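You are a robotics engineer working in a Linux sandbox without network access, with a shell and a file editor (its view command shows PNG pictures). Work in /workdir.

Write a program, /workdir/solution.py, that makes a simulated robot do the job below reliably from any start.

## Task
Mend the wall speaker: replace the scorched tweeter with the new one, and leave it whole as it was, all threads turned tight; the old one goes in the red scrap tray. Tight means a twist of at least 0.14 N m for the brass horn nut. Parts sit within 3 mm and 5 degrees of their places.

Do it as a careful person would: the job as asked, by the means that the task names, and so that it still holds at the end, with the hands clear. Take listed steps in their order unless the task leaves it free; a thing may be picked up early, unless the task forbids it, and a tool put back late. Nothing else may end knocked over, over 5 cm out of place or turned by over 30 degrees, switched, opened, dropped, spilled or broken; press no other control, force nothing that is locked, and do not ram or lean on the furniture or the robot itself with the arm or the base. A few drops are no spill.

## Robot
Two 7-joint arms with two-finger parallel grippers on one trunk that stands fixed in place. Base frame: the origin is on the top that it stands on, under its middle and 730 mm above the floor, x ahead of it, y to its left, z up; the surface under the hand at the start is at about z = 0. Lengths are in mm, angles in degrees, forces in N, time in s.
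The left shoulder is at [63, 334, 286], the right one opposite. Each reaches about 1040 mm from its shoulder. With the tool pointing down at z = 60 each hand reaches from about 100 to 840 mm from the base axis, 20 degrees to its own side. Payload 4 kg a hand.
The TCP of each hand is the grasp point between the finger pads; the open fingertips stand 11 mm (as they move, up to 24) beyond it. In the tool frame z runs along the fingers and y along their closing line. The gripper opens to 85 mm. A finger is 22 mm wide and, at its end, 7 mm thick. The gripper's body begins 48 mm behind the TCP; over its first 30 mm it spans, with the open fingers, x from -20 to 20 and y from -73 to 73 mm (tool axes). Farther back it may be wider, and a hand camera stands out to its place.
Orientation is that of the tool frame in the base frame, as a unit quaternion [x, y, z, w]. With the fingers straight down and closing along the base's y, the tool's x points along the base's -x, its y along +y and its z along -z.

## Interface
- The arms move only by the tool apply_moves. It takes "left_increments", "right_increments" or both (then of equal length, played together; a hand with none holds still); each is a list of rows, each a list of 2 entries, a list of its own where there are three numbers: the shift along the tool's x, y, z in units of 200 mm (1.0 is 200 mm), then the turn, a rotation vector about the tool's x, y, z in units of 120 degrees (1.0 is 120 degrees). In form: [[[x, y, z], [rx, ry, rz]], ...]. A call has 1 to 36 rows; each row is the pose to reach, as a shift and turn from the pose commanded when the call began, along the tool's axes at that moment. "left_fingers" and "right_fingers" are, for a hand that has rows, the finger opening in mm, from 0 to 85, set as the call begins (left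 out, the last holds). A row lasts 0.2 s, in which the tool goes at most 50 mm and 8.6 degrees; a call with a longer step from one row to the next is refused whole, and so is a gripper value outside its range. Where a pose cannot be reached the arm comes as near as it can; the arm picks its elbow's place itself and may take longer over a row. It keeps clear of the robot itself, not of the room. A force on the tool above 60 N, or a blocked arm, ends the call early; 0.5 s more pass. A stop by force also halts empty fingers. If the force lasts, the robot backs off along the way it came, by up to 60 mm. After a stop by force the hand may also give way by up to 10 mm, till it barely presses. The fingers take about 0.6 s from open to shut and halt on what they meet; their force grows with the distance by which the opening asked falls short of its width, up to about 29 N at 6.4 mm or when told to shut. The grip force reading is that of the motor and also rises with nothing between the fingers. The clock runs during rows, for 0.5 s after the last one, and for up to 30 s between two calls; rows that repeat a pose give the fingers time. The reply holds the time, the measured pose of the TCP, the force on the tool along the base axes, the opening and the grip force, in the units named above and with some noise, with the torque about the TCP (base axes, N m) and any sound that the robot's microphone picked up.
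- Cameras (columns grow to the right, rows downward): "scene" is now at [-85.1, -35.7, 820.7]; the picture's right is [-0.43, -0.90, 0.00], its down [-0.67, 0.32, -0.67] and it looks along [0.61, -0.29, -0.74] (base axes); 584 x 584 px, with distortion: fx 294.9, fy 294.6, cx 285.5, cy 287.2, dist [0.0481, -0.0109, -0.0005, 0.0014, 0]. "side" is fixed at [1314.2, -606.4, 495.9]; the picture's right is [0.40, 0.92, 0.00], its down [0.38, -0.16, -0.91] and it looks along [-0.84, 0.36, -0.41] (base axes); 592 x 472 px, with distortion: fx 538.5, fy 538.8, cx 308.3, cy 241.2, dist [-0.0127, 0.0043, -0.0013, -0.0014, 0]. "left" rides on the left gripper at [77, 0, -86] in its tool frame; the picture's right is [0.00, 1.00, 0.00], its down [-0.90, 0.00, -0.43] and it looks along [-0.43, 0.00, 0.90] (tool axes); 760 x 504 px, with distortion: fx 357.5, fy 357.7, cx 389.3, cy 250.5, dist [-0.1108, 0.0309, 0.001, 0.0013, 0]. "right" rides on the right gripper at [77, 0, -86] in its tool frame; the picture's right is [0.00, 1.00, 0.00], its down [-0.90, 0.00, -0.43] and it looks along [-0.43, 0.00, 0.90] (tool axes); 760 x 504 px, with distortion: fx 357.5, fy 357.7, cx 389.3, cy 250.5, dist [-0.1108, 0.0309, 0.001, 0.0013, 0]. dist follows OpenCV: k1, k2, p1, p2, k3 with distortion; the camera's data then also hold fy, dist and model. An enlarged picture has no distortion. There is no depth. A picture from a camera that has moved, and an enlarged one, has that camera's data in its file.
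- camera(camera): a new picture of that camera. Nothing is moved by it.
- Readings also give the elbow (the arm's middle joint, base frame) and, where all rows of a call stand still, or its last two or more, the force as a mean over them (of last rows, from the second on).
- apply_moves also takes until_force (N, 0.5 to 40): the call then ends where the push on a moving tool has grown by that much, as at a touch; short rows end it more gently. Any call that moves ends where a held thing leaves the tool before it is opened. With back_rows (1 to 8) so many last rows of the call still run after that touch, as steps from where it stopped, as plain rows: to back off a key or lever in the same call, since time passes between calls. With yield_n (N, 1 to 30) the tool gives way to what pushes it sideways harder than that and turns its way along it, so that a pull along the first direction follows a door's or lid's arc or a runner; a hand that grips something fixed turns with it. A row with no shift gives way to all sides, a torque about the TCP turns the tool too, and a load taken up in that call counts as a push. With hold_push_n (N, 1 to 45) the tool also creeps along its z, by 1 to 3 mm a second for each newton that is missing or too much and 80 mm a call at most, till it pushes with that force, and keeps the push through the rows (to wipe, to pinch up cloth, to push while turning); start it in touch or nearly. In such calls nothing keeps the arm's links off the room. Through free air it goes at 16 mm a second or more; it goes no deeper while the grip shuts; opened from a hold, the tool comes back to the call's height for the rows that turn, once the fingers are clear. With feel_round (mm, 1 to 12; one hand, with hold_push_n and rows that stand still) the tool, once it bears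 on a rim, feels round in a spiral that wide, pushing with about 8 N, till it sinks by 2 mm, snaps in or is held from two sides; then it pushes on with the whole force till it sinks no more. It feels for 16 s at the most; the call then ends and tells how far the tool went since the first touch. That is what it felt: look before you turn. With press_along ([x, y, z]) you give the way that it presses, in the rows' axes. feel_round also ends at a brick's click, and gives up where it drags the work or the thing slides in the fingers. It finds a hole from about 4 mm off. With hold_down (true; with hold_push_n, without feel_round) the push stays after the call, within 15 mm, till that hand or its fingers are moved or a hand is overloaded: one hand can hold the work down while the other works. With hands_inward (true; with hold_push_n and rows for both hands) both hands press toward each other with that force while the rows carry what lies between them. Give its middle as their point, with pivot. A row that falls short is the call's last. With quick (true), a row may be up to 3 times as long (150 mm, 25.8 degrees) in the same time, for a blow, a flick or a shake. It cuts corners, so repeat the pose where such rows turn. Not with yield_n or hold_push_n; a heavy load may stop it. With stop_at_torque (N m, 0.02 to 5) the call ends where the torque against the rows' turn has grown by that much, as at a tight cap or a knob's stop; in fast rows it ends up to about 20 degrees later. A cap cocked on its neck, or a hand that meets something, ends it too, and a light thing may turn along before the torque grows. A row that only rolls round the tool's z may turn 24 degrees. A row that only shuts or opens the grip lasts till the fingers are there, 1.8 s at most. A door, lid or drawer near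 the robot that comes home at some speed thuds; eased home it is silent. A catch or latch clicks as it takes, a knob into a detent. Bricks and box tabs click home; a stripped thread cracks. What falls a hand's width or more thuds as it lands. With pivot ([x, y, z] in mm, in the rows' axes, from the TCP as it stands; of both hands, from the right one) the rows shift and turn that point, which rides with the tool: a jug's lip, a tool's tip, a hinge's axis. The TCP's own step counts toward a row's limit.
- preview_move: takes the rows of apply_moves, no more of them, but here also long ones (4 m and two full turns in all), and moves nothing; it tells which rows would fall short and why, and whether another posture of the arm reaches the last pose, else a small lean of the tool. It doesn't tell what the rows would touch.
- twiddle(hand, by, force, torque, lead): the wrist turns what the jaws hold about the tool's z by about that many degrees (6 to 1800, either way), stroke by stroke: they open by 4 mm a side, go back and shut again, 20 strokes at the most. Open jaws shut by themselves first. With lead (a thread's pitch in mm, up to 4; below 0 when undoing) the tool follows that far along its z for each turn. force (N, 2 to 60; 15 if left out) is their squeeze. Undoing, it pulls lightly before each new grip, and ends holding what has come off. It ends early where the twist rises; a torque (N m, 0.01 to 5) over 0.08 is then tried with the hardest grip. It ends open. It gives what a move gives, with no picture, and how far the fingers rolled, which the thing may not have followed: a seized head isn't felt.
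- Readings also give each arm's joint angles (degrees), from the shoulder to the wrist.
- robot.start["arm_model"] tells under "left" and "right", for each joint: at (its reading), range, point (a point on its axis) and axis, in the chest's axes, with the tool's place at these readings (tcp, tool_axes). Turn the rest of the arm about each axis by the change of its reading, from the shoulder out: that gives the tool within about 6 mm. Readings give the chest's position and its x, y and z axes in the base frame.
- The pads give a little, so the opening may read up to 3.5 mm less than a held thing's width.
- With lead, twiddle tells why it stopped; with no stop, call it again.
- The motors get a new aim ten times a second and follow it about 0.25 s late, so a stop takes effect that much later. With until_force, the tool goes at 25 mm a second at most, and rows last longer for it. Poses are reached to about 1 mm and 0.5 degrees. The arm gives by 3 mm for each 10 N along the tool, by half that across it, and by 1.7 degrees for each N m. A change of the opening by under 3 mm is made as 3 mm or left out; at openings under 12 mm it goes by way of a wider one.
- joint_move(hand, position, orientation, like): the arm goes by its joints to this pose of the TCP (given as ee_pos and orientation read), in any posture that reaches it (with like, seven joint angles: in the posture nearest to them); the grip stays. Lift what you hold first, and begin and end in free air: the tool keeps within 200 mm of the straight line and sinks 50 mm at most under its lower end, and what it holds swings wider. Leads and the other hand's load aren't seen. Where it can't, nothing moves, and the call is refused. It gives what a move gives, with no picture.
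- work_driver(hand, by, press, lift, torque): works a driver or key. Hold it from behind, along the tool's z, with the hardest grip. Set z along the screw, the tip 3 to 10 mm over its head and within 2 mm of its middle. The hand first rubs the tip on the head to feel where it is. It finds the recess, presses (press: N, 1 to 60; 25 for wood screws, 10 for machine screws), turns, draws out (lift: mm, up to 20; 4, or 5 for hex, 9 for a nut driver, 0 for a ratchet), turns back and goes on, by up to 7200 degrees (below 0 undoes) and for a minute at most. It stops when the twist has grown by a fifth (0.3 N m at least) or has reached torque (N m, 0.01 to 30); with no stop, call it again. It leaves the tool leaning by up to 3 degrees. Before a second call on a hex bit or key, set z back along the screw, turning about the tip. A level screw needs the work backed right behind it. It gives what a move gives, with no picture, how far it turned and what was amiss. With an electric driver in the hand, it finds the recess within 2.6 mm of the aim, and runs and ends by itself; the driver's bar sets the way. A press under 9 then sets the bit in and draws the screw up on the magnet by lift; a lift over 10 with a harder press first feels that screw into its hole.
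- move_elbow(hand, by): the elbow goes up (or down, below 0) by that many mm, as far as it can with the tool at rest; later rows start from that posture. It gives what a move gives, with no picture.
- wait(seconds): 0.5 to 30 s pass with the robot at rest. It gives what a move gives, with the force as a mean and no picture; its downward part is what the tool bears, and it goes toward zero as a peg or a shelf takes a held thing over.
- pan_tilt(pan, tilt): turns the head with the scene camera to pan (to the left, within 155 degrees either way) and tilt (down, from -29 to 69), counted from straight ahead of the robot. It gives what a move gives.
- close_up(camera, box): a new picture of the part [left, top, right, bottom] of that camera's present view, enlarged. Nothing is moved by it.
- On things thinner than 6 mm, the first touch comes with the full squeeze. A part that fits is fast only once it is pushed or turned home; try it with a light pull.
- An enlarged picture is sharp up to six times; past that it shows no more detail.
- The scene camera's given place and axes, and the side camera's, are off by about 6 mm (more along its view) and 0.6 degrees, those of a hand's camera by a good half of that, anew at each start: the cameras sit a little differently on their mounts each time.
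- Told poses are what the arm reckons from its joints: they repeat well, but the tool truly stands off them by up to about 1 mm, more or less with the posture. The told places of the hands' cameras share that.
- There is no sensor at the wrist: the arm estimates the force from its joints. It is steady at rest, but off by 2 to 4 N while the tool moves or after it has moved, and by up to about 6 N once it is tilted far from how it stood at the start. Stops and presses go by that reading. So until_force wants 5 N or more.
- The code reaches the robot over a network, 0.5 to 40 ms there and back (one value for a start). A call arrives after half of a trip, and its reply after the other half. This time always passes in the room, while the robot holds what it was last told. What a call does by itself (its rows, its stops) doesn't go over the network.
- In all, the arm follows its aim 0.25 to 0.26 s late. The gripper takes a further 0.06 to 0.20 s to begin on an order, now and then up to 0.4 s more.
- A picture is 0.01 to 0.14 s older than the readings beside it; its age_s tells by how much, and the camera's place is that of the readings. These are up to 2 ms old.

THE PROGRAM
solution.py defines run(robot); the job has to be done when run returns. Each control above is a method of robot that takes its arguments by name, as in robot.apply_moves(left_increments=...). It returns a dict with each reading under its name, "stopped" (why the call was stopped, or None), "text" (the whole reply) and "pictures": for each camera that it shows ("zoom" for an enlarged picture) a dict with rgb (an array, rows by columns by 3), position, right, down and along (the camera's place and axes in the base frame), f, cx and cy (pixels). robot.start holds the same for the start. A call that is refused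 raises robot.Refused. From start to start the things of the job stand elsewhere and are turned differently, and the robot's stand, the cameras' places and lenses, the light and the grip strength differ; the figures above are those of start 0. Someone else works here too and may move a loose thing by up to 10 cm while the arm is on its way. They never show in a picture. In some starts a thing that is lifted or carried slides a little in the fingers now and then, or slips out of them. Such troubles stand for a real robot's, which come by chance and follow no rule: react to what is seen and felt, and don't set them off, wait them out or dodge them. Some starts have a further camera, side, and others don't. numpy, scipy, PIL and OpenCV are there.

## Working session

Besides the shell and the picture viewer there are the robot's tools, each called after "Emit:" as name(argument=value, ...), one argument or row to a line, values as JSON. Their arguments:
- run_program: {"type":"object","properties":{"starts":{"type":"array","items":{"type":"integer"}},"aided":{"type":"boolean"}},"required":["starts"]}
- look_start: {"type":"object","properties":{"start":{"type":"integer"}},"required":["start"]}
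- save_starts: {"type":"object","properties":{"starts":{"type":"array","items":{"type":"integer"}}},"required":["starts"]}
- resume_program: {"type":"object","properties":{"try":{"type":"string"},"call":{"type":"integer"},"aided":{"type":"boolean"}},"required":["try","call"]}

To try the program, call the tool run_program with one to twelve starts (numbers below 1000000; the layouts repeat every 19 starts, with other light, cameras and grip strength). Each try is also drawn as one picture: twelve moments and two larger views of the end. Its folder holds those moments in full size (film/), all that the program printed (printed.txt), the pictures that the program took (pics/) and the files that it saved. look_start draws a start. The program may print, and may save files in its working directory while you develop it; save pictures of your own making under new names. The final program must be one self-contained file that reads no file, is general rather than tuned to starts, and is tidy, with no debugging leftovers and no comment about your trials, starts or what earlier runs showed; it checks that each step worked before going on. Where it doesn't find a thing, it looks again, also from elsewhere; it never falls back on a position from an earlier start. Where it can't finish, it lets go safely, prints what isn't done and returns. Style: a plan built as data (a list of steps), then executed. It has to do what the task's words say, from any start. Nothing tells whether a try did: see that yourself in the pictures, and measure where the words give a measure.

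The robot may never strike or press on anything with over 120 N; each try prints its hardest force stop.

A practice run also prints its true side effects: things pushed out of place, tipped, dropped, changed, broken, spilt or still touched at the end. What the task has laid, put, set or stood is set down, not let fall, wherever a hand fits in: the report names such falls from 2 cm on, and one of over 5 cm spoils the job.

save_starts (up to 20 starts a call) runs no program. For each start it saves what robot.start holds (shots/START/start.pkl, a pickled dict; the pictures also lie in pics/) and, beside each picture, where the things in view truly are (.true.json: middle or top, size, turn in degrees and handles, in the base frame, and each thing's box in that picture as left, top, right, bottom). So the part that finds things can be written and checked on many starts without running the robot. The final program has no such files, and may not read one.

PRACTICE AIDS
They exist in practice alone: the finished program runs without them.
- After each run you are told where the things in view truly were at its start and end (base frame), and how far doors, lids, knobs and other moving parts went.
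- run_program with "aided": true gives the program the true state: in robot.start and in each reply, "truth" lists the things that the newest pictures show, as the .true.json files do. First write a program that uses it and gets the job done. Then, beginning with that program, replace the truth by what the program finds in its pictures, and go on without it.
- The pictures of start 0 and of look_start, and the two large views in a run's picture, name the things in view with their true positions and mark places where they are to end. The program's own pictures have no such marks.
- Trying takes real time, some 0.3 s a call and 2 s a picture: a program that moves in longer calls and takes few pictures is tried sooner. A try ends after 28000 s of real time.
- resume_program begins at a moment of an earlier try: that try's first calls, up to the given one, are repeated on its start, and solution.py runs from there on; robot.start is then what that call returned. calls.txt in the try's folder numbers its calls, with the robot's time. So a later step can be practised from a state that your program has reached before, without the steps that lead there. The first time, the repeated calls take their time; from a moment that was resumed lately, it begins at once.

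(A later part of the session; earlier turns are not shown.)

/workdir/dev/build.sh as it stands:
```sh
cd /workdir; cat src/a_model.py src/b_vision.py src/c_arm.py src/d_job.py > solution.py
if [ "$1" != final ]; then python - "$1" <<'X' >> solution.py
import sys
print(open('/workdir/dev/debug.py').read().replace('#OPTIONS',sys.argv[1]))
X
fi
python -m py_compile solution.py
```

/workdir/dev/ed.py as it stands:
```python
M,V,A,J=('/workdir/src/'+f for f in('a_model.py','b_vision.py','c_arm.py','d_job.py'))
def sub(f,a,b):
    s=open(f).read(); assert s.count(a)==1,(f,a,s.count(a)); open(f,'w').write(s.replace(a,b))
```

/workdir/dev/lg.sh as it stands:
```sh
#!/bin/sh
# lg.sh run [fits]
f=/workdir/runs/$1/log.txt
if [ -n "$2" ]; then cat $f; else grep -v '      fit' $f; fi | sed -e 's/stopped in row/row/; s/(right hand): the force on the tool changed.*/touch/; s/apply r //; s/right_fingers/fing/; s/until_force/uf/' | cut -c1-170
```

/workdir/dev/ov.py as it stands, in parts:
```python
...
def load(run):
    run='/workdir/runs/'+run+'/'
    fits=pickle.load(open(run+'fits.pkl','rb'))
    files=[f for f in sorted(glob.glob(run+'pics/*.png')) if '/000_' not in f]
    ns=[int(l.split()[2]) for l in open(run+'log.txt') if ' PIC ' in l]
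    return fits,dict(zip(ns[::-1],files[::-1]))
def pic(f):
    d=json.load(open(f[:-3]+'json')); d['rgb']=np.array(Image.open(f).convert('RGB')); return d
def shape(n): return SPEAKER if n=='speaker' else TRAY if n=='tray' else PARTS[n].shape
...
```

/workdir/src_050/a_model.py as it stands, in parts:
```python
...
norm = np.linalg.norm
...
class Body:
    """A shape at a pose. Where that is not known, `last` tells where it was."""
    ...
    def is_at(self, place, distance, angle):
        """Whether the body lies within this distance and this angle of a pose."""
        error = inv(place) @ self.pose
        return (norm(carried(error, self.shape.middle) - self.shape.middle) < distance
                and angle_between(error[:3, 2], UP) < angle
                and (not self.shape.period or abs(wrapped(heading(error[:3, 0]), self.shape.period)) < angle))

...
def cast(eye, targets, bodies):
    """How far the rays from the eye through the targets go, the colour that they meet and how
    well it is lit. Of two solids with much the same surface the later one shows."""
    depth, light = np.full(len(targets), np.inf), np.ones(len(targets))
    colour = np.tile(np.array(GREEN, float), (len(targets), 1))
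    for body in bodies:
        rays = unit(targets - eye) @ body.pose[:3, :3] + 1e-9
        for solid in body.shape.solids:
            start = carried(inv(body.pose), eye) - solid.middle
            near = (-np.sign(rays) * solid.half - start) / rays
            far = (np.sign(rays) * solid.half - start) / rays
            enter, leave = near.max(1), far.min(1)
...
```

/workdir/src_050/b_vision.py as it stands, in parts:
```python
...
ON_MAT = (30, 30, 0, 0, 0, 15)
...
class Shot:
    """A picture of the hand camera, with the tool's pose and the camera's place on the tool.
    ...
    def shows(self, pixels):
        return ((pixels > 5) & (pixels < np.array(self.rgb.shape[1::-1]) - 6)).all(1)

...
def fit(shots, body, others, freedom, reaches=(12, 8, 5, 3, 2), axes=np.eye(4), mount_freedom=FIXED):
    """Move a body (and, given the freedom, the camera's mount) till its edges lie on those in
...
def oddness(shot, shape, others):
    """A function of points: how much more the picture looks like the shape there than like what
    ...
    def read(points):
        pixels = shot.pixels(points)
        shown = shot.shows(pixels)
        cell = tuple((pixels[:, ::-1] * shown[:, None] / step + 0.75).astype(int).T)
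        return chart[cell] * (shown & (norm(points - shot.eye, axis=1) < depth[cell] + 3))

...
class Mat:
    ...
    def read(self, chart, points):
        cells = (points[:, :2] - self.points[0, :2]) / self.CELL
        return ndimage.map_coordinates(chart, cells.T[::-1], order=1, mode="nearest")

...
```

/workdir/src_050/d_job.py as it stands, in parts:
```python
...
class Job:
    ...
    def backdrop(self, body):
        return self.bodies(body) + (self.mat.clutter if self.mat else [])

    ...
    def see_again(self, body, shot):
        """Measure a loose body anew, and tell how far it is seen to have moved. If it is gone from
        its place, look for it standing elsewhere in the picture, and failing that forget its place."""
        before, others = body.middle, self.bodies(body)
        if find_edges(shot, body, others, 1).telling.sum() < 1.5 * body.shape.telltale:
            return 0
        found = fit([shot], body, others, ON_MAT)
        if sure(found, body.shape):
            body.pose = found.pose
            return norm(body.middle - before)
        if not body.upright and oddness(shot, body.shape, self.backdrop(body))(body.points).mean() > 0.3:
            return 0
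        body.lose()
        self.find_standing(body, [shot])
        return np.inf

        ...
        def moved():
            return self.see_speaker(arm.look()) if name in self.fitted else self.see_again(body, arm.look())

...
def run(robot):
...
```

```bash
cd /workdir && python - <<'E'
import pickle
R=pickle.load(open('dev/shade.pkl','rb'))
for name in ('tray','guard','horn plate','new tweeter','old tweeter','spacer ring'):
    print(name,[(r[0][:3]+r[0][-4:],r[1],round(float(r[4][0][0]),2),round(float(r[4][2][0]),2)) for r in R if r[2]==name and r[3]==1 and r[4][0][0]<.57][:14])
E
sh dev/lg.sh 051_start323 f | grep 'fit tray' | head -30
```

```text
tray [('051t316', 13, 0.31, 0.31), ('051t316', 49, 0.49, 0.49), ('051t317', 52, 0.54, 0.54), ('051t322', 13, 0.4, 0.46), ('051t322', 35, 0.29, 0.38), ('051t323', 15, 0.56, 0.59), ('051t323', 72, 0.33, 0.36), ('051t323', 111, 0.04, 0.04), ('051t323', 116, 0.02, 0.02), ('051t323', 121, 0.02, 0.02), ('051t323', 126, 0.12, 0.12), ('051t323', 132, 0.31, 0.33), ('051t323', 137, 0.12, 0.12), ('051t323', 142, 0.14, 0.17)]
guard [('049t191', 17, 0.49, 0.49), ('049t196', 36, 0.54, 0.54), ('049t198', 102, 0.44, 0.44), ('051t323', 32, 0.55, 0.54), ('051t323', 116, 0.45, 0.44), ('051t323', 121, 0.46, 0.46), ('051t323', 126, 0.47, 0.46), ('051t323', 132, 0.47, 0.46), ('051t323', 137, 0.47, 0.46), ('051t323', 142, 0.47, 0.47), ('051t323', 147, 0.46, 0.45), ('051t323', 153, 0.47, 0.46), ('051t323', 158, 0.47, 0.46), ('051t323', 167, 0.46, 0.58)]
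horn plate [('051t323', 110, 0.45, 0.5), ('051t323', 113, 0.51, 0.61), ('051t323', 115, 0.43, 0.47), ('051t323', 118, 0.48, 0.58), ('051t323', 120, 0.41, 0.45), ('051t323', 123, 0.5, 0.59), ('051t323', 125, 0.43, 0.49), ('051t323', 128, 0.55, 0.63), ('051t323', 130, 0.36, 0.46), ('051t323', 134, 0.55, 0.64), ('051t323', 136, 0.42, 0.44), ('051t323', 139, 0.51, 0.59), ('051t323', 141, 0.38, 0.42), ('051t323', 144, 0.54, 0.65)]
new tweeter [('049t192', 69, 0.55, 0.58), ('049t196', 95, 0.48, 0.53), ('049t196', 96, 0.4, 0.34), ('049t196', 264, 0.48, 0.46), ('049t196', 282, 0.47, 0.48), ('049t196', 283, 0.39, 0.37), ('049t196', 285, 0.4, 0.43)]
old tweeter [('049t189', 72, 0.44, 0.44), ('051t313', 87, 0.49, 0.49)]
spacer ring [('049t196', 58, 0.41, 0.41)]
      fit tray p2 [243.2 49.4 10.0 y-0.2 t0.0 0.0] d [-1.79 -0.91  0.  ] [ 0.    0.   -3.02] sup 0.54 25 free 110001
      fit tray p4 [228.8 49.4 10.0 y0.0 t0.0 0.0] d [11.02 -0.97  0.  ] [ 0.    0.   -2.75] sup 0.82 61 free 110001
      fit tray p4 [228.7 49.4 10.0 y0.1 t0.0 0.0] d [-15.12   0.4    0.  ] [ 0.    0.   -2.73] sup 0.82 61 free 110001
      fit tray p7 [241.8 48.4 10.0 y0.0 t0.0 0.0] d [-1.81 -1.05  0.  ] [ 0.    0.   -2.79] sup 0.91 61 free 110001
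      fit tray p13 [244.8 51.0 10.0 y-1.6 t0.0 0.0] d [3.16 2.24 0.  ] [ 0.    0.   -1.57] sup 0.69 60 free 110001
      fit tray p13 [246.4 51.9 10.0 y0.9 t0.0 0.0] d [4.72 3.15 0.  ] [0.   0.   0.92] sup 0.71 61 free 110001
      fit tray p13 [246.4 51.9 10.0 y0.9 t0.0 0.0] d [-3.64  0.73  0.  ] [ 0.    0.   -1.88] sup 0.71 61 free 110001
      fit tray p13 [228.4 45.3 10.0 y-101.5 t0.0 0.0] d [3.48 2.04 0.  ] [ 0.   0.  -8.3] sup 0.12 13 free 110001
      fit tray p15 [246.2 51.6 10.0 y0.7 t0.0 0.0] d [1.29 0.66 0.  ] [0.   0.   2.28] sup 0.63 61 free 110001
      fit tray p15 [246.2 51.6 10.0 y0.6 t0.0 0.0] d [1.29 0.61 0.  ] [0.   0.   2.23] sup 0.62 60 free 110001
      fit tray p15 [246.2 51.6 10.0 y0.6 t0.0 0.0] d [-10.14   5.11   0.  ] [ 0.   0.  -8.2] sup 0.62 60 free 110001
      fit tray p22 [246.8 51.5 10.0 y0.7 t0.0 0.0] d [ 0.63 -0.19  0.  ] [0.   0.   0.03] sup 0.69 66 free 110001
      fit tray p22 [246.8 51.5 10.0 y0.7 t0.0 0.0] d [ 0.67 -0.17  0.  ] [ 0.    0.   -0.03] sup 0.66 61 free 110001
      fit tray p22 [246.7 51.5 10.0 y0.7 t0.0 0.0] d [-1.26 -2.29  0.  ] [ 0.    0.   -2.05] sup 0.66 63 free 110001
      fit tray p31 [248.5 52.1 10.0 y0.7 t0.0 0.0] d [1.64 0.94 0.  ] [0.   0.   0.03] sup 0.22 17 free 110001
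      fit tray p31 [248.5 52.1 10.0 y0.7 t0.0 0.0] d [1.66 0.93 0.  ] [0.   0.   0.02] sup 0.21 16 free 110001
      fit tray p31 [256.0 49.9 10.0 y-88.8 t0.0 0.0] d [-2.8 -5.9  0. ] [ 0.    0.   -1.61] sup 0.48 38 free 110001
      fit tray p31 [229.4 48.2 10.0 y-93.0 t0.0 0.0] d [-1.16  9.18  0.  ] [0.   0.   0.23] sup 0.06 5 free 110001
      fit tray p63 [247.2 50.6 10.0 y0.6 t0.0 0.0] d [ 0.56 -0.12  0.  ] [ 0.    0.   -0.07] sup 0.95 35 free 110001
      fit tray p72 [247.0 52.1 10.0 y1.0 t0.0 0.0] d [-0.29  0.81  0.  ] [0.   0.   0.31] sup 0.36 16 free 110001
      fit tray p72 [246.9 49.2 10.0 y-3.9 t0.0 0.0] d [-0.34 -2.07  0.  ] [ 0.   0.  -4.5] sup 0.37 17 free 110001
      fit tray p72 [214.3 41.9 10.0 y-89.2 t0.0 0.0] d [3.7  7.17 0.  ] [ 0.    0.   -7.97] sup 0.14 5 free 110001
      fit tray p72 [268.2 38.8 10.0 y-100.6 t0.0 0.0] d [ -3.07 -18.88   0.  ] [ 0.    0.   22.58] sup 0.12 5 free 110001
      fit tray p80 [246.4 50.8 10.0 y0.4 t0.0 0.0] d [-0.87 -0.48  0.  ] [ 0.    0.   -0.24] sup 0.86 79 free 110001
      fit tray p111 [246.4 51.4 10.0 y0.7 t0.0 0.0] d [-0.03  0.9   0.  ] [0.   0.   0.25] sup 0.67 75 free 110001
      fit tray p111 [246.4 51.4 10.0 y0.7 t0.0 0.0] d [-0.02  0.89  0.  ] [0.   0.   0.26] sup 0.67 75 free 110001
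      fit tray p111 [219.1 51.8 10.0 y-90.2 t0.0 0.0] d [-0.92  2.82 -0.  ] [ 0.    0.   -3.02] sup 0.08 9 free 110001
      fit tray p111 [288.8 42.3 10.0 y-89.8 t0.0 0.0] d [ 8.09 -1.07  0.  ] [ 0.    0.   -2.64] sup 0.01 1 free 110001
      fit tray p116 [246.6 51.5 10.0 y0.6 t0.0 0.0] d [0.25 0.15 0.  ] [ 0.    0.   -0.11] sup 0.65 70 free 110001
      fit tray p116 [246.6 51.5 10.0 y0.6 t0.0 0.0] d [0.25 0.13 0.  ] [ 0.    0.   -0.08] sup 0.67 72 free 110001
```

```bash
cd /workdir && cat > dev/stay.py <<'E'
# first ON_MAT fit of see_again that was not sure: does it stay, and how odd is the place
import sys,re
exec(open('/workdir/dev/ov.py').read().split("if __name__")[0])
from multiprocessing import Pool
def work(run):
    fits,files=load(run); out=[]; seen=set()
    L=open(f'runs/{run}/log.txt').read().split('\n'); insearch=False; ok=set()
    for l in L:
        if l.startswith('> search') or l.startswith('> survey'): insearch=True
        if l.startswith(('      found','!','=== step')): insearch=False
        if ' PIC ' in l and not insearch: ok.add(int(l.split()[2]))
    for x in fits:
        k=(x['pic'],x['name'])
        if k in seen or x['pic'] not in ok or x['name']=='speaker': continue
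        seen.add(k)
        if x['freedom']!=ON_MAT or x['support']>.55: continue
        sh=shape(x['name']); b=Body(sh,x['guess']); others=[Body(shape(a),p) for a,p in x['others']]
        shot=Shot(pic(files[x['pic']]),x['mount'],x['balance'],round(x['opening']))
        f=fit([shot],b,others,ON_MAT)
        out.append('%s %-11s p%-3d up %d sup %.2f was %.2f d %.1f stay %d odd %.2f'%(run[:3]+run[-4:],x['name'],x['pic'],b.upright,f.support,x['support'],norm((f.pose-b.pose)[:3,3]),b.is_at(f.pose,2,3),oddness(shot,sh,others)(b.points).mean()))
    return out
if __name__=='__main__':
    runs=[r.split('/')[-2] for r in sorted(glob.glob('runs/04[3-9]*/fits.pkl')+glob.glob('runs/051*/fits.pkl'))]
    for o in Pool(2).imap(work,runs):
        for l in o[:9]: print(l)
E
python - <<'E'
exec(open('/workdir/dev/ed.py').read())
sub(M,'''    well it is lit. Of two solids with much the same surface the later one shows."""
    depth, light = np.full(len(targets), np.inf), np.ones(len(targets))''','''    well it is lit; the mat is taken to lie in half shade. Of two solids with much the same surface
    the later one shows."""
    depth, light = np.full(len(targets), np.inf), np.full(len(targets), 0.75)''')
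E
time OMP_NUM_THREADS=1 timeout 570 python dev/stay.py
```

```text
046t155 new tweeter p33  up 0 sup 0.18 was 0.22 d 3.2 stay 0 odd 0.14
046t155 new tweeter p56  up 0 sup 0.33 was 0.30 d 6.0 stay 0 odd -0.24
046t155 new tweeter p75  up 0 sup 0.18 was 0.27 d 4.4 stay 0 odd 0.09
046t155 new tweeter p129 up 0 sup 0.22 was 0.25 d 6.1 stay 0 odd 0.09
046t155 new tweeter p140 up 0 sup 0.17 was 0.13 d 5.8 stay 0 odd 0.15
046t155 new tweeter p153 up 0 sup 0.18 was 0.18 d 9.6 stay 0 odd 0.14
046t156 new tweeter p50  up 0 sup 0.17 was 0.21 d 9.8 stay 0 odd 0.21
046t156 new tweeter p57  up 0 sup 0.12 was 0.08 d 6.3 stay 0 odd 0.19
046t156 new tweeter p62  up 0 sup 0.16 was 0.22 d 0.4 stay 0 odd 0.24
046t156 new tweeter p77  up 0 sup 0.21 was 0.23 d 0.9 stay 0 odd 0.18
046t158 new tweeter p179 up 0 sup 0.55 was 0.53 d 5.7 stay 0 odd 0.06
047t172 tray        p50  up 1 sup 0.03 was 0.03 d 1.8 stay 1 odd -0.51
047t172 tray        p51  up 1 sup 0.04 was 0.00 d 2.5 stay 0 odd 0.41
047t174 new tweeter p56  up 1 sup 0.02 was 0.02 d 13.5 stay 0 odd -0.62
048t177 new tweeter p46  up 1 sup 0.00 was 0.00 d 0.0 stay 1 odd -0.75
049t189 old tweeter p72  up 1 sup 0.45 was 0.52 d 0.5 stay 1 odd 0.94
049t190 first nut   p117 up 1 sup 0.00 was 0.00 d 0.0 stay 1 odd -1.00
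049t191 guard       p17  up 0 sup 0.49 was 0.49 d 0.2 stay 1 odd 0.34
049t192 new tweeter p55  up 0 sup 0.62 was 0.52 d 0.8 stay 0 odd 0.25
049t192 new tweeter p61  up 0 sup 0.59 was 0.51 d 1.0 stay 1 odd 0.25
049t192 new tweeter p68  up 0 sup 0.56 was 0.54 d 0.8 stay 1 odd 0.79
049t193 first nut   p76  up 1 sup 0.00 was 0.00 d 0.0 stay 1 odd -1.00
049t196 new tweeter p89  up 0 sup 0.47 was 0.45 d 1.5 stay 0 odd 0.80
049t196 new tweeter p90  up 0 sup 0.28 was 0.38 d 0.8 stay 0 odd 0.78
049t196 new tweeter p91  up 0 sup 0.45 was 0.46 d 1.6 stay 1 odd 0.80
049t196 new tweeter p92  up 0 sup 0.32 was 0.38 d 1.7 stay 0 odd 0.77
049t196 new tweeter p93  up 0 sup 0.35 was 0.50 d 0.6 stay 1 odd 0.80
049t196 new tweeter p94  up 0 sup 0.33 was 0.39 d 1.1 stay 0 odd 0.77
049t196 new tweeter p95  up 0 sup 0.40 was 0.50 d 1.1 stay 0 odd 0.79
049t196 new tweeter p96  up 0 sup 0.29 was 0.37 d 1.2 stay 1 odd 0.77
049t196 new tweeter p263 up 0 sup 0.62 was 0.55 d 2.8 stay 0 odd 0.71
049t198 new tweeter p65  up 0 sup 0.79 was 0.52 d 0.6 stay 1 odd 0.62
051t313 spacer ring p53  up 1 sup 0.00 was 0.00 d 0.0 stay 1 odd -1.00
051t316 guard       p18  up 0 sup 0.49 was 0.48 d 0.8 stay 1 odd 0.54
051t316 new tweeter p69  up 1 sup 0.00 was 0.01 d 0.0 stay 1 odd -0.74
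051t319 spacer ring p71  up 1 sup 0.00 was 0.00 d 0.0 stay 1 odd -1.00
051t320 guard       p18  up 1 sup 0.22 was 0.11 d 1.4 stay 1 odd -0.34
051t321 guard       p106 up 1 sup 0.24 was 0.15 d 9.5 stay 0 odd -0.21
051t323 horn plate  p104 up 1 sup 0.11 was 0.12 d 12.1 stay 0 odd -0.07
051t323 horn plate  p110 up 1 sup 0.50 was 0.45 d 0.7 stay 1 odd 0.75
051t323 horn plate  p115 up 1 sup 0.47 was 0.43 d 0.5 stay 1 odd 0.86
051t323 horn plate  p120 up 1 sup 0.44 was 0.41 d 0.4 stay 1 odd 0.86
051t323 horn plate  p125 up 1 sup 0.49 was 0.43 d 0.3 stay 1 odd 0.86
051t323 horn plate  p130 up 1 sup 0.46 was 0.38 d 0.5 stay 1 odd 0.87
051t323 horn plate  p136 up 1 sup 0.44 was 0.42 d 0.4 stay 1 odd 0.85
051t323 horn plate  p141 up 1 sup 0.42 was 0.38 d 0.3 stay 1 odd 0.85
051t323 horn plate  p146 up 1 sup 0.46 was 0.43 d 0.3 stay 1 odd 0.82
real	0m47.702s
user	1m18.290s
sys	0m0.732s
```

```bash
cd /workdir && python - <<'E'
exec(open('/workdir/dev/ed.py').read())
sub(J,'''        """Measure a loose body anew, and tell how far it is seen to have moved. If it is gone from
        its place, look for it standing elsewhere in the picture, and failing that forget its place."""''','''        """Measure a loose body anew, and tell how far it is seen to have moved; where its edges are
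        faint, its colours have to vouch for it. If it is gone from its place, look for it standing
        elsewhere in the picture, and failing that forget its place."""''')
sub(J,'''        if not body.upright and oddness(shot, body.shape, self.backdrop(body))(body.points).mean() > 0.3:
''','''        faint = not body.upright or found.support > 0.3 and body.is_at(found.pose, 2, 3)
        if faint and oddness(shot, body.shape, self.backdrop(body))(body.points).mean() > 0.3:
''')
E
ls runs/051_start323/*.pkl | head -40; sh dev/build.sh "RESUME='/workdir/runs/051_start323/state_10_c377.pkl'"
```

```text
runs/051_start323/fits.pkl
runs/051_start323/rec_02_c36.pkl
runs/051_start323/rec_03_c104.pkl
runs/051_start323/rec_08_c264.pkl
runs/051_start323/rec_10_c440.pkl
runs/051_start323/rec_10_c485.pkl
runs/051_start323/rec_10_c538.pkl
runs/051_start323/rec_10_c591.pkl
runs/051_start323/srch_02_c42.pkl
runs/051_start323/srch_02_c71.pkl
runs/051_start323/srch_03_c111.pkl
runs/051_start323/srch_08_c270.pkl
runs/051_start323/srch_08_c298.pkl
runs/051_start323/srch_10_c400.pkl
runs/051_start323/srch_10_c410.pkl
runs/051_start323/srch_10_c420.pkl
runs/051_start323/srch_10_c430.pkl
runs/051_start323/srch_10_c445.pkl
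runs/051_start323/srch_10_c455.pkl
runs/051_start323/srch_10_c465.pkl
runs/051_start323/srch_10_c475.pkl
runs/051_start323/srch_10_c490.pkl
runs/051_start323/srch_10_c500.pkl
runs/051_start323/srch_10_c518.pkl
runs/051_start323/srch_10_c528.pkl
runs/051_start323/srch_10_c543.pkl
runs/051_start323/srch_10_c561.pkl
runs/051_start323/srch_10_c571.pkl
runs/051_start323/srch_10_c581.pkl
runs/051_start323/srch_10_c596.pkl
runs/051_start323/srch_10_c606.pkl
runs/051_start323/srch_10_c616.pkl
runs/051_start323/srch_10_c626.pkl
runs/051_start323/state_02_c22.pkl
runs/051_start323/state_02_c42.pkl
runs/051_start323/state_03_c111.pkl
runs/051_start323/state_03_c79.pkl
runs/051_start323/state_04_c146.pkl
runs/051_start323/state_05_c185.pkl
runs/051_start323/state_06_c207.pkl
```

Emit:
resume_program(
  try="051_start323",
  call=377,
)

```text
start 323: the program ran to its end; ended at 1705 s after 156 calls; force stops 0; side effects: none; picture: runs/052_start323/film.png
truly, at the start (base frame, mm): new tweeter middle [801.0, -387.0, 29.0], turned 81.0 degrees; tweeter spacer ring middle [615.0, -406.0, 88.0], turned 135.0 degrees; horn plate middle [615.0, -406.0, 90.0], turned 135.0 degrees; brass horn nut middle [649.0, -372.0, 110.0], turned 135.0 degrees; brass horn nut middle [581.0, -440.0, 110.0], turned 135.0 degrees; tweeter guard middle [615.0, -406.0, 98.0], turned 135.0 degrees; scorched tweeter middle [615.0, -406.0, 73.0], turned 135.0 degrees; horn scrap top [408.0, -271.0, 14.0], turned 135.0 degrees; speaker leaflet middle [466.0, -595.0, 173.0], turned 135.0 degrees; repair work board middle [581.0, -479.0, 20.0], turned 135.0 degrees; red scrap tray middle [408.0, -271.0, 25.0], turned 135.0 degrees
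truly, at the end (base frame, mm): new tweeter middle [614.0, -406.0, 73.0], turned 56.0 degrees; tweeter spacer ring middle [615.0, -406.0, 88.0], turned 135.0 degrees; horn plate middle [615.0, -406.0, 90.0], turned 135.0 degrees; brass horn nut middle [648.0, -372.0, 110.0], turned 79.0 degrees; brass horn nut middle [580.0, -440.0, 110.0], turned 0.0 degrees; tweeter guard middle [614.0, -406.0, 98.0], turned -45.0 degrees; scorched tweeter middle [404.0, -268.0, 33.0], turned 135.0 degrees; horn scrap top [404.0, -267.0, 14.0], turned 136.0 degrees; wall speaker middle [662.0, -454.0, 61.0], turned 135.0 degrees; speaker leaflet middle [466.0, -595.0, 173.0], turned 135.0 degrees; repair work board middle [581.0, -479.0, 20.0], turned 135.0 degrees; red scrap tray middle [404.0, -267.0, 25.0], turned 136.0 degrees; clip microphone box middle [444.0, 484.0, 16.0], turned 49.0 degrees; direct box middle [373.0, 540.0, 18.0], turned 42.0 degrees
The speaker is mended.
real s 390
```

```bash
cd /workdir && cp -r src src_052 && sh dev/build.sh final && awk 'length>120{print FILENAME": "FNR": "length}' solution.py; python -m pyflakes solution.py 2>&1 | head; python - <<'E'
import ast,re,collections
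src=open('solution.py').read(); t=ast.parse(src)
defs=[]
for n in ast.walk(t):
    if isinstance(n,(ast.FunctionDef,ast.ClassDef)): defs.append(n.name)
    if isinstance(n,ast.Name) and isinstance(n.ctx,ast.Store): defs.append(n.id)
    if isinstance(n,ast.Attribute) and isinstance(n.ctx,ast.Store): defs.append(n.attr)
    if isinstance(n,ast.alias): defs.append(n.asname or n.name)
loads=collections.Counter([n.id for n in ast.walk(t) if isinstance(n,ast.Name) and isinstance(n.ctx,ast.Load)]+[n.attr for n in ast.walk(t) if isinstance(n,ast.Attribute) and isinstance(n.ctx,ast.Load)])
print('never read:',sorted({d for d in defs if not loads[d]}))
for f in ast.walk(t):
    if isinstance(f,ast.FunctionDef):
        used={n.id for n in ast.walk(f) if isinstance(n,ast.Name) and isinstance(n.ctx,ast.Load)}
        un={n.id for n in ast.walk(f) if isinstance(n,ast.Name) and isinstance(n.ctx,ast.Store)}|{a.arg for a in f.args.args}
        if un-used-{'_','self'}: print(f.name,un-used-{'_','self'})
E
grep -n -i -E 'open\(|pickle|truth|trial|debug|start [0-9]|todo|run [0-9]' solution.py; grep -n '#' solution.py | cut -c1-130; wc -l solution.py; md5sum solution.py
```

```text
python3.13: No module named pyflakes
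never read: ['_', '__init__', 'run']
25:# ---------------------------------------------------------------------------------------- poses
90:# --------------------------------------------------------------------------------------- shapes
147:# A place to hold a part by: its frame, the width between the pads, how far the TCP stays back
148:# from it, how far below it the fingertips may go, and the headings and tilts of the tool.
242:# `seat` is where a part's origin lies in the speaker's frame once it is fitted, `entry` how far
243:# above that it first meets its hole or stud, and `slant` how far the hand may lean to fit it.
377:# --------------------------------------------------------------------------------------- vision
380:# Brightness, green against purple and red against blue; shadows change the first most.
383:# How freely a fit may shift and turn a body along and about its axes x, y and z.
744:# ------------------------------------------------------------------------------------------ arm
911:# ------------------------------------------------------------------------------------------ job
916:# Room under a carried part, in case it slides in the fingers.
918:# Where to aim beside the measured place when a part does not go in at once.
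922:# Places in the speaker's frame from which the hand camera covers the bench.
925:# `hold` is the tool's pose in the part's frame, `opening` that of the fingers as they come.
1018:    # What is where
1070:    # Moving about
1120:    # Seeing things
1252:    # Taking and putting
1540:    # The steps
1668:    # When a step has gone wrong
1745 solution.py
45db66289ef1bfc1d9e91d1bb209b70f  solution.py
```

Emit:
run_program(
  starts=[400,401,402,403,404,405,406,407,408,409,410,411],
)

```text
start 400: the program ran to its end; ended at 1540 s after 486 calls; force stops 0; side effects: none; picture: runs/053_start400/film.png
truly, at the start (base frame, mm): new tweeter middle [898.0, -623.0, 29.0], turned -169.0 degrees; tweeter spacer ring middle [615.0, -406.0, 88.0], turned 135.0 degrees; horn plate middle [615.0, -406.0, 90.0], turned 135.0 degrees; brass horn nut middle [649.0, -372.0, 110.0], turned 135.0 degrees; brass horn nut middle [581.0, -440.0, 110.0], turned 135.0 degrees; tweeter guard middle [615.0, -406.0, 98.0], turned 135.0 degrees; scorched tweeter middle [615.0, -406.0, 73.0], turned 135.0 degrees; horn scrap top [408.0, -271.0, 14.0], turned 135.0 degrees; speaker leaflet middle [466.0, -595.0, 173.0], turned 135.0 degrees; repair work board middle [581.0, -479.0, 20.0], turned 135.0 degrees; red scrap tray middle [408.0, -271.0, 25.0], turned 135.0 degrees; wall speaker middle [663.0, -454.0, 61.0], turned 135.0 degrees
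truly, at the end (base frame, mm): new tweeter middle [615.0, -406.0, 73.0], turned -130.0 degrees; tweeter spacer ring middle [615.0, -405.0, 88.0], turned 113.0 degrees; horn plate middle [614.0, -407.0, 90.0], turned 135.0 degrees; brass horn nut middle [648.0, -372.0, 110.0], turned 64.0 degrees; brass horn nut middle [580.0, -440.0, 110.0], turned 45.0 degrees; tweeter guard middle [614.0, -406.0, 98.0], turned 135.0 degrees; scorched tweeter middle [409.0, -271.0, 33.0], turned -116.0 degrees; horn scrap top [408.0, -271.0, 14.0], turned 135.0 degrees; wall speaker middle [662.0, -454.0, 61.0], turned 135.0 degrees; speaker leaflet middle [466.0, -595.0, 173.0], turned 135.0 degrees; repair work board middle [581.0, -479.0, 20.0], turned 135.0 degrees; red scrap tray middle [408.0, -271.0, 25.0], turned 135.0 degrees; clip microphone box middle [444.0, 484.0, 16.0], turned 49.0 degrees; direct box middle [373.0, 540.0, 18.0], turned 42.0 degrees
lay aside second nut: the part has slipped from the fingers
scrap old tweeter: the part has slipped from the fingers
fit part new tweeter: the part has slipped from the fingers
fit part horn plate: the part has slipped from the fingers
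The speaker is mended.

start 401: the program ran to its end; ended at 1269 s after 356 calls; force stops 0; side effects: none; picture: runs/053_start401/film.png
truly, at the start (base frame, mm): new tweeter middle [909.0, -658.0, 29.0], turned 5.0 degrees; tweeter spacer ring middle [614.0, -407.0, 88.0], turned 135.0 degrees; horn plate middle [614.0, -407.0, 90.0], turned 135.0 degrees; brass horn nut middle [648.0, -373.0, 110.0], turned 135.0 degrees; brass horn nut middle [581.0, -441.0, 110.0], turned 135.0 degrees; tweeter guard middle [614.0, -407.0, 98.0], turned 135.0 degrees; scorched tweeter middle [614.0, -407.0, 73.0], turned 135.0 degrees; horn scrap top [408.0, -271.0, 14.0], turned 135.0 degrees; speaker leaflet middle [465.0, -595.0, 173.0], turned 135.0 degrees; repair work board middle [581.0, -479.0, 20.0], turned 135.0 degrees; wall speaker middle [663.0, -455.0, 61.0], turned 135.0 degrees; red scrap tray middle [408.0, -271.0, 25.0], turned 135.0 degrees
truly, at the end (base frame, mm): new tweeter middle [615.0, -406.0, 73.0], turned 68.0 degrees; tweeter spacer ring middle [615.0, -406.0, 88.0], turned -177.0 degrees; horn plate middle [614.0, -406.0, 90.0], turned 135.0 degrees; brass horn nut middle [648.0, -372.0, 110.0], turned 81.0 degrees; brass horn nut middle [580.0, -440.0, 110.0], turned 82.0 degrees; tweeter guard middle [614.0, -406.0, 98.0], turned 135.0 degrees; scorched tweeter middle [410.0, -268.0, 33.0], turned 135.0 degrees; horn scrap top [408.0, -271.0, 14.0], turned 135.0 degrees; wall speaker middle [662.0, -454.0, 61.0], turned 135.0 degrees; speaker leaflet middle [466.0, -595.0, 173.0], turned 135.0 degrees; repair work board middle [581.0, -479.0, 20.0], turned 135.0 degrees; red scrap tray middle [408.0,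 -271.0, 25.0], turned 135.0 degrees
The speaker is mended.

start 402: the program ran to its end; ended at 1255 s after 346 calls; force stops 0; side effects: none; picture: runs/053_start402/film.png
truly, at the start (base frame, mm): new tweeter middle [764.0, -603.0, 29.0], turned 23.0 degrees; tweeter spacer ring middle [614.0, -407.0, 88.0], turned 135.0 degrees; horn plate middle [614.0, -407.0, 90.0], turned 135.0 degrees; brass horn nut middle [648.0, -373.0, 110.0], turned 135.0 degrees; brass horn nut middle [581.0, -441.0, 110.0], turned 135.0 degrees; tweeter guard middle [614.0, -407.0, 98.0], turned 135.0 degrees; scorched tweeter middle [614.0, -407.0, 73.0], turned 135.0 degrees; horn scrap top [408.0, -271.0, 14.0], turned 135.0 degrees; speaker leaflet middle [465.0, -595.0, 173.0], turned 135.0 degrees; repair work board middle [581.0, -479.0, 20.0], turned 135.0 degrees; wall speaker middle [663.0, -455.0, 61.0], turned 135.0 degrees; red scrap tray middle [408.0, -271.0, 25.0], turned 135.0 degrees
truly, at the end (base frame, mm): new tweeter middle [615.0, -406.0, 73.0], turned -67.0 degrees; tweeter spacer ring middle [616.0, -405.0, 88.0], turned 113.0 degrees; horn plate middle [614.0, -408.0, 90.0], turned 135.0 degrees; brass horn nut middle [648.0, -372.0, 110.0], turned 15.0 degrees; brass horn nut middle [580.0, -440.0, 110.0], turned 66.0 degrees; tweeter guard middle [614.0, -406.0, 98.0], turned 135.0 degrees; scorched tweeter middle [411.0, -267.0, 33.0], turned 135.0 degrees; horn scrap top [408.0, -271.0, 14.0], turned 135.0 degrees; wall speaker middle [662.0, -455.0, 61.0], turned 135.0 degrees; speaker leaflet middle [465.0, -595.0, 173.0], turned 135.0 degrees; repair work board middle [581.0, -479.0, 20.0], turned 135.0 degrees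; red scrap tray middle [408.0, -271.0, 25.0], turned 135.0 degrees; clip microphone box middle [444.0, 484.0, 16.0], turned 49.0 degrees; direct box middle [373.0, 540.0, 18.0], turned 42.0 degrees
The speaker is mended.

start 403: the program ran to its end; ended at 1229 s after 338 calls; force stops 0; side effects: none; picture: runs/053_start403/film.png
truly, at the start (base frame, mm): new tweeter middle [879.0, -544.0, 29.0], turned 100.0 degrees; tweeter spacer ring middle [614.0, -407.0, 88.0], turned 135.0 degrees; horn plate middle [614.0, -407.0, 90.0], turned 135.0 degrees; brass horn nut middle [648.0, -373.0, 110.0], turned 135.0 degrees; brass horn nut middle [581.0, -441.0, 110.0], turned 135.0 degrees; tweeter guard middle [614.0, -407.0, 98.0], turned 135.0 degrees; scorched tweeter middle [614.0, -407.0, 73.0], turned 135.0 degrees; horn scrap top [408.0, -271.0, 14.0], turned 135.0 degrees; speaker leaflet middle [465.0, -595.0, 173.0], turned 135.0 degrees; repair work board middle [581.0, -479.0, 20.0], turned 135.0 degrees; wall speaker middle [663.0, -455.0, 61.0], turned 135.0 degrees; red scrap tray middle [408.0, -271.0, 25.0], turned 135.0 degrees
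truly, at the end (base frame, mm): new tweeter middle [614.0, -407.0, 73.0], turned 145.0 degrees; tweeter spacer ring middle [614.0, -407.0, 88.0], turned 106.0 degrees; horn plate middle [614.0, -408.0, 90.0], turned 135.0 degrees; brass horn nut middle [648.0, -373.0, 110.0], turned 14.0 degrees; brass horn nut middle [580.0, -440.0, 110.0], turned -1.0 degrees; tweeter guard middle [614.0, -406.0, 98.0], turned 135.0 degrees; scorched tweeter middle [410.0, -271.0, 33.0], turned 135.0 degrees; horn scrap top [408.0, -271.0, 14.0], turned 135.0 degrees; wall speaker middle [662.0, -455.0, 61.0], turned 135.0 degrees; speaker leaflet middle [466.0, -595.0, 173.0], turned 135.0 degrees; repair work board middle [581.0, -479.0, 20.0], turned 135.0 degrees; red scrap tray middle [408.0, -271.0, 25.0], turned 135.0 degrees; clip microphone box middle [444.0, 484.0, 16.0], turned 49.0 degrees; direct box middle [373.0, 540.0, 18.0], turned 42.0 degrees
The speaker is mended.

start 404: the program ran to its end; ended at 1306 s after 360 calls; force stops 0; side effects: none; picture: runs/053_start404/film.png
truly, at the start (base frame, mm): new tweeter middle [754.0, -341.0, 29.0], turned -160.0 degrees; tweeter spacer ring middle [615.0, -406.0, 88.0], turned 135.0 degrees; horn plate middle [615.0, -406.0, 90.0], turned 135.0 degrees; brass horn nut middle [649.0, -372.0, 110.0], turned 135.0 degrees; brass horn nut middle [581.0, -440.0, 110.0], turned 135.0 degrees; tweeter guard middle [615.0, -406.0, 98.0], turned 135.0 degrees; scorched tweeter middle [615.0, -406.0, 73.0], turned 135.0 degrees; horn scrap top [408.0, -271.0, 14.0], turned 135.0 degrees; speaker leaflet middle [466.0, -595.0, 173.0], turned 135.0 degrees; repair work board middle [581.0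, -479.0, 20.0], turned 135.0 degrees; red scrap tray middle [408.0, -271.0, 25.0], turned 135.0 degrees; wall speaker middle [663.0, -454.0, 61.0], turned 135.0 degrees
truly, at the end (base frame, mm): new tweeter middle [614.0, -406.0, 73.0], turned -161.0 degrees; tweeter spacer ring middle [614.0, -406.0, 88.0], turned 59.0 degrees; horn plate middle [614.0, -406.0, 90.0], turned 135.0 degrees; brass horn nut middle [648.0, -372.0, 110.0], turned 66.0 degrees; brass horn nut middle [580.0, -440.0, 110.0], turned 66.0 degrees; tweeter guard middle [614.0, -406.0, 98.0], turned 135.0 degrees; scorched tweeter middle [411.0, -267.0, 33.0], turned 135.0 degrees; horn scrap top [408.0, -271.0, 14.0], turned 135.0 degrees; wall speaker middle [662.0, -454.0, 61.0], turned 135.0 degrees; speaker leaflet middle [466.0, -595.0, 173.0], turned 135.0 degrees; repair work board middle [581.0, -479.0, 20.0], turned 135.0 degrees; red scrap tray middle [408.0, -271.0, 25.0], turned 135.0 degrees; clip microphone box middle [444.0, 484.0, 16.0], turned 49.0 degrees; direct box middle [373.0, 540.0, 18.0], turned 42.0 degrees
The speaker is mended.

start 405: the program ran to its end; ended at 1296 s after 364 calls; force stops 0; side effects: none; picture: runs/053_start405/film.png
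truly, at the start (base frame, mm): new tweeter middle [926.0, -561.0, 29.0], turned 151.0 degrees; tweeter spacer ring middle [614.0, -407.0, 88.0], turned 135.0 degrees; horn plate middle [614.0, -407.0, 90.0], turned 135.0 degrees; brass horn nut middle [648.0, -373.0, 110.0], turned 135.0 degrees; brass horn nut middle [581.0, -441.0, 110.0], turned 135.0 degrees; tweeter guard middle [614.0, -407.0, 98.0], turned 135.0 degrees; scorched tweeter middle [614.0, -407.0, 73.0], turned 135.0 degrees; horn scrap top [408.0, -271.0, 14.0], turned 135.0 degrees; speaker leaflet middle [465.0, -595.0, 173.0], turned 135.0 degrees; repair work board middle [581.0, -479.0, 20.0], turned 135.0 degrees; wall speaker middle [663.0, -455.0, 61.0], turned 135.0 degrees; red scrap tray middle [408.0, -271.0, 25.0], turned 135.0 degrees
truly, at the end (base frame, mm): new tweeter middle [614.0, -405.0, 73.0], turned -163.0 degrees; tweeter spacer ring middle [614.0, -405.0, 88.0], turned 106.0 degrees; horn plate middle [615.0, -406.0, 90.0], turned 135.0 degrees; brass horn nut middle [648.0, -372.0, 110.0], turned 66.0 degrees; brass horn nut middle [580.0, -440.0, 110.0], turned 109.0 degrees; tweeter guard middle [614.0, -406.0, 98.0], turned 135.0 degrees; scorched tweeter middle [407.0, -273.0, 33.0], turned 135.0 degrees; horn scrap top [408.0, -271.0, 14.0], turned 135.0 degrees; wall speaker middle [662.0, -454.0, 61.0], turned 135.0 degrees; speaker leaflet middle [465.0, -595.0, 173.0], turned 135.0 degrees; repair work board middle [581.0, -479.0, 20.0], turned 135.0 degrees; red scrap tray middle [408.0, -271.0, 25.0], turned 135.0 degrees; clip microphone box middle [444.0, 484.0, 16.0], turned 49.0 degrees; direct box middle [373.0, 540.0, 18.0], turned 42.0 degrees
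The speaker is mended.

start 406: the program ran to its end; ended at 1299 s after 375 calls; force stops 0; side effects: none; picture: runs/053_start406/film.png
truly, at the start (base frame, mm): new tweeter middle [926.0, -563.0, 29.0], turned 63.0 degrees; tweeter spacer ring middle [615.0, -406.0, 88.0], turned 135.0 degrees; horn plate middle [615.0, -406.0, 90.0], turned 135.0 degrees; brass horn nut middle [649.0, -372.0, 110.0], turned 135.0 degrees; brass horn nut middle [581.0, -440.0, 110.0], turned 135.0 degrees; tweeter guard middle [615.0, -406.0, 98.0], turned 135.0 degrees; scorched tweeter middle [615.0, -406.0, 73.0], turned 135.0 degrees; horn scrap top [408.0, -271.0, 14.0], turned 135.0 degrees; speaker leaflet middle [466.0, -595.0, 173.0], turned 135.0 degrees; red scrap tray middle [408.0, -271.0, 25.0], turned 135.0 degrees; repair work board middle [581.0, -479.0, 20.0], turned 135.0 degrees
truly, at the end (base frame, mm): new tweeter middle [615.0, -406.0, 73.0], turned 108.0 degrees; tweeter spacer ring middle [614.0, -406.0, 88.0], turned 106.0 degrees; horn plate middle [615.0, -407.0, 90.0], turned 135.0 degrees; brass horn nut middle [648.0, -372.0, 110.0], turned 90.0 degrees; brass horn nut middle [580.0, -440.0, 110.0], turned 81.0 degrees; tweeter guard middle [614.0, -406.0, 98.0], turned 135.0 degrees; scorched tweeter middle [412.0, -268.0, 33.0], turned 135.0 degrees; horn scrap top [408.0, -271.0, 14.0], turned 135.0 degrees; wall speaker middle [662.0, -454.0, 61.0], turned 135.0 degrees; speaker leaflet middle [466.0, -595.0, 173.0], turned 135.0 degrees; repair work board middle [581.0, -479.0, 20.0], turned 135.0 degrees; red scrap tray middle [408.0, -271.0, 25.0], turned 135.0 degrees; clip microphone box middle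 [444.0, 484.0, 16.0], turned 49.0 degrees; direct box middle [373.0, 540.0, 18.0], turned 42.0 degrees
screw on first nut: the part has slipped from the fingers
The speaker is mended.

start 407: the program ran to its end; ended at 1253 s after 341 calls; force stops 0; side effects: none; picture: runs/053_start407/film.png
truly, at the start (base frame, mm): new tweeter middle [780.0, -658.0, 29.0], turned 15.0 degrees; tweeter spacer ring middle [614.0, -407.0, 88.0], turned 135.0 degrees; horn plate middle [614.0, -407.0, 90.0], turned 135.0 degrees; brass horn nut middle [648.0, -373.0, 110.0], turned 135.0 degrees; brass horn nut middle [581.0, -441.0, 110.0], turned 135.0 degrees; tweeter guard middle [614.0, -407.0, 98.0], turned 135.0 degrees; scorched tweeter middle [614.0, -407.0, 73.0], turned 135.0 degrees; horn scrap top [408.0, -271.0, 14.0], turned 135.0 degrees; speaker leaflet middle [465.0, -595.0, 173.0], turned 135.0 degrees; repair work board middle [581.0, -479.0, 20.0], turned 135.0 degrees; red scrap tray middle [408.0, -271.0, 25.0], turned 135.0 degrees; wall speaker middle [663.0, -455.0, 61.0], turned 135.0 degrees
truly, at the end (base frame, mm): new tweeter middle [614.0, -407.0, 73.0], turned 59.0 degrees; tweeter spacer ring middle [615.0, -407.0, 88.0], turned 106.0 degrees; horn plate middle [614.0, -406.0, 90.0], turned 136.0 degrees; brass horn nut middle [648.0, -373.0, 110.0], turned 13.0 degrees; brass horn nut middle [580.0, -441.0, 110.0], turned 1.0 degrees; tweeter guard middle [614.0, -407.0, 98.0], turned 135.0 degrees; scorched tweeter middle [410.0, -269.0, 33.0], turned 135.0 degrees; horn scrap top [408.0, -271.0, 14.0], turned 135.0 degrees; wall speaker middle [662.0, -455.0, 61.0], turned 135.0 degrees; speaker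 leaflet middle [466.0, -595.0, 173.0], turned 135.0 degrees; repair work board middle [581.0, -479.0, 20.0], turned 135.0 degrees; red scrap tray middle [408.0, -271.0, 25.0], turned 135.0 degrees; clip microphone box middle [444.0, 484.0, 16.0], turned 49.0 degrees; direct box middle [373.0, 540.0, 18.0], turned 42.0 degrees
The speaker is mended.

start 408: the program ran to its end; ended at 1280 s after 352 calls; force stops 0; side effects: none; picture: runs/053_start408/film.png
truly, at the start (base frame, mm): new tweeter middle [834.0, -658.0, 29.0], turned -59.0 degrees; tweeter spacer ring middle [615.0, -406.0, 88.0], turned 135.0 degrees; horn plate middle [615.0, -406.0, 90.0], turned 135.0 degrees; brass horn nut middle [649.0, -372.0, 110.0], turned 135.0 degrees; brass horn nut middle [581.0, -440.0, 110.0], turned 135.0 degrees; tweeter guard middle [615.0, -406.0, 98.0], turned 135.0 degrees; scorched tweeter middle [615.0, -406.0, 73.0], turned 135.0 degrees; horn scrap top [408.0, -271.0, 14.0], turned 135.0 degrees; speaker leaflet middle [466.0, -595.0, 173.0], turned 135.0 degrees; repair work board middle [581.0, -479.0, 20.0], turned 135.0 degrees; red scrap tray middle [408.0, -271.0, 25.0], turned 135.0 degrees; wall speaker middle [663.0, -454.0, 61.0], turned 135.0 degrees
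truly, at the end (base frame, mm): new tweeter middle [614.0, -406.0, 73.0], turned 0.0 degrees; tweeter spacer ring middle [614.0, -406.0, 88.0], turned 105.0 degrees; horn plate middle [614.0, -407.0, 90.0], turned 135.0 degrees; brass horn nut middle [648.0, -372.0, 110.0], turned 21.0 degrees; brass horn nut middle [580.0, -440.0, 110.0], turned 69.0 degrees; tweeter guard middle [614.0, -406.0, 98.0], turned 135.0 degrees; scorched tweeter middle [411.0, -268.0, 33.0], turned 135.0 degrees; horn scrap top [408.0, -271.0, 14.0], turned 135.0 degrees; wall speaker middle [662.0, -454.0, 61.0], turned 135.0 degrees; speaker leaflet middle [466.0, -595.0, 173.0], turned 135.0 degrees; repair work board middle [582.0, -479.0, 20.0], turned 135.0 degrees; red scrap tray middle [408.0, -271.0, 25.0], turned 135.0 degrees; clip microphone box middle [444.0, 484.0, 16.0], turned 49.0 degrees; direct box middle [373.0, 540.0, 18.0], turned 42.0 degrees
The speaker is mended.

start 409: the program ran to its end; ended at 1272 s after 349 calls; force stops 0; side effects: none; picture: runs/053_start409/film.png
truly, at the start (base frame, mm): new tweeter middle [837.0, -633.0, 29.0], turned -57.0 degrees; tweeter spacer ring middle [615.0, -406.0, 88.0], turned 135.0 degrees; horn plate middle [615.0, -406.0, 90.0], turned 135.0 degrees; brass horn nut middle [649.0, -372.0, 110.0], turned 135.0 degrees; brass horn nut middle [581.0, -440.0, 110.0], turned 135.0 degrees; tweeter guard middle [615.0, -406.0, 98.0], turned 135.0 degrees; scorched tweeter middle [615.0, -406.0, 73.0], turned 135.0 degrees; horn scrap top [408.0, -271.0, 14.0], turned 135.0 degrees; speaker leaflet middle [466.0, -595.0, 173.0], turned 135.0 degrees; repair work board middle [581.0, -479.0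, 20.0], turned 135.0 degrees; red scrap tray middle [408.0, -271.0, 25.0], turned 135.0 degrees; wall speaker middle [663.0, -454.0, 61.0], turned 135.0 degrees
truly, at the end (base frame, mm): new tweeter middle [615.0, -406.0, 73.0], turned 2.0 degrees; tweeter spacer ring middle [615.0, -406.0, 88.0], turned 135.0 degrees; horn plate middle [615.0, -406.0, 90.0], turned 135.0 degrees; brass horn nut middle [648.0, -372.0, 110.0], turned 67.0 degrees; brass horn nut middle [580.0, -440.0, 110.0], turned 90.0 degrees; tweeter guard middle [614.0, -406.0, 98.0], turned 135.0 degrees; scorched tweeter middle [410.0, -268.0, 33.0], turned 136.0 degrees; horn scrap top [408.0, -271.0, 14.0], turned 135.0 degrees; wall speaker middle [662.0, -454.0, 61.0], turned 135.0 degrees; speaker leaflet middle [466.0, -595.0, 173.0], turned 135.0 degrees; repair work board middle [581.0, -479.0, 20.0], turned 135.0 degrees; red scrap tray middle [408.0, -271.0, 25.0], turned 135.0 degrees; clip microphone box middle [444.0, 484.0, 16.0], turned 49.0 degrees; direct box middle [373.0, 540.0, 18.0], turned 42.0 degrees
The speaker is mended.

start 410: the program ran to its end; ended at 1279 s after 353 calls; force stops 0; side effects: none; picture: runs/053_start410/film.png
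truly, at the start (base frame, mm): new tweeter middle [784.0, -691.0, 29.0], turned 115.0 degrees; tweeter spacer ring middle [650.0, -442.0, 88.0], turned 135.0 degrees; horn plate middle [650.0, -442.0, 90.0], turned 135.0 degrees; brass horn nut middle [684.0, -408.0, 110.0], turned 135.0 degrees; brass horn nut middle [616.0, -476.0, 110.0], turned 135.0 degrees; tweeter guard middle [650.0, -442.0, 98.0], turned 135.0 degrees; scorched tweeter middle [650.0, -442.0, 73.0], turned 135.0 degrees; horn scrap top [443.0, -306.0, 14.0], turned 135.0 degrees; speaker leaflet middle [501.0, -630.0, 173.0], turned 135.0 degrees; red scrap tray middle [443.0, -306.0, 25.0], turned 135.0 degrees; repair work board middle [617.0, -515.0, 20.0], turned 135.0 degrees; wall speaker middle [698.0, -490.0, 61.0], turned 135.0 degrees
truly, at the end (base frame, mm): new tweeter middle [650.0, -442.0, 73.0], turned 176.0 degrees; tweeter spacer ring middle [650.0, -441.0, 88.0], turned 106.0 degrees; horn plate middle [650.0, -442.0, 90.0], turned 135.0 degrees; brass horn nut middle [684.0, -407.0, 110.0], turned 18.0 degrees; brass horn nut middle [616.0, -475.0, 110.0], turned 21.0 degrees; tweeter guard middle [650.0, -441.0, 98.0], turned 135.0 degrees; scorched tweeter middle [446.0, -303.0, 33.0], turned 135.0 degrees; horn scrap top [444.0, -306.0, 14.0], turned 135.0 degrees; wall speaker middle [698.0, -489.0, 61.0], turned 135.0 degrees; speaker leaflet middle [501.0, -630.0, 173.0], turned 135.0 degrees; repair work board middle [617.0, -515.0, 20.0], turned 135.0 degrees; red scrap tray middle [444.0, -306.0, 25.0], turned 135.0 degrees; clip microphone box middle [479.0, 448.0, 16.0], turned 49.0 degrees; direct box middle [409.0, 505.0, 18.0], turned 42.0 degrees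; cell pack box middle [366.0, 590.0, 15.0], turned 39.0 degrees
The speaker is mended.

start 411: the simulator could not run this start; take another
```

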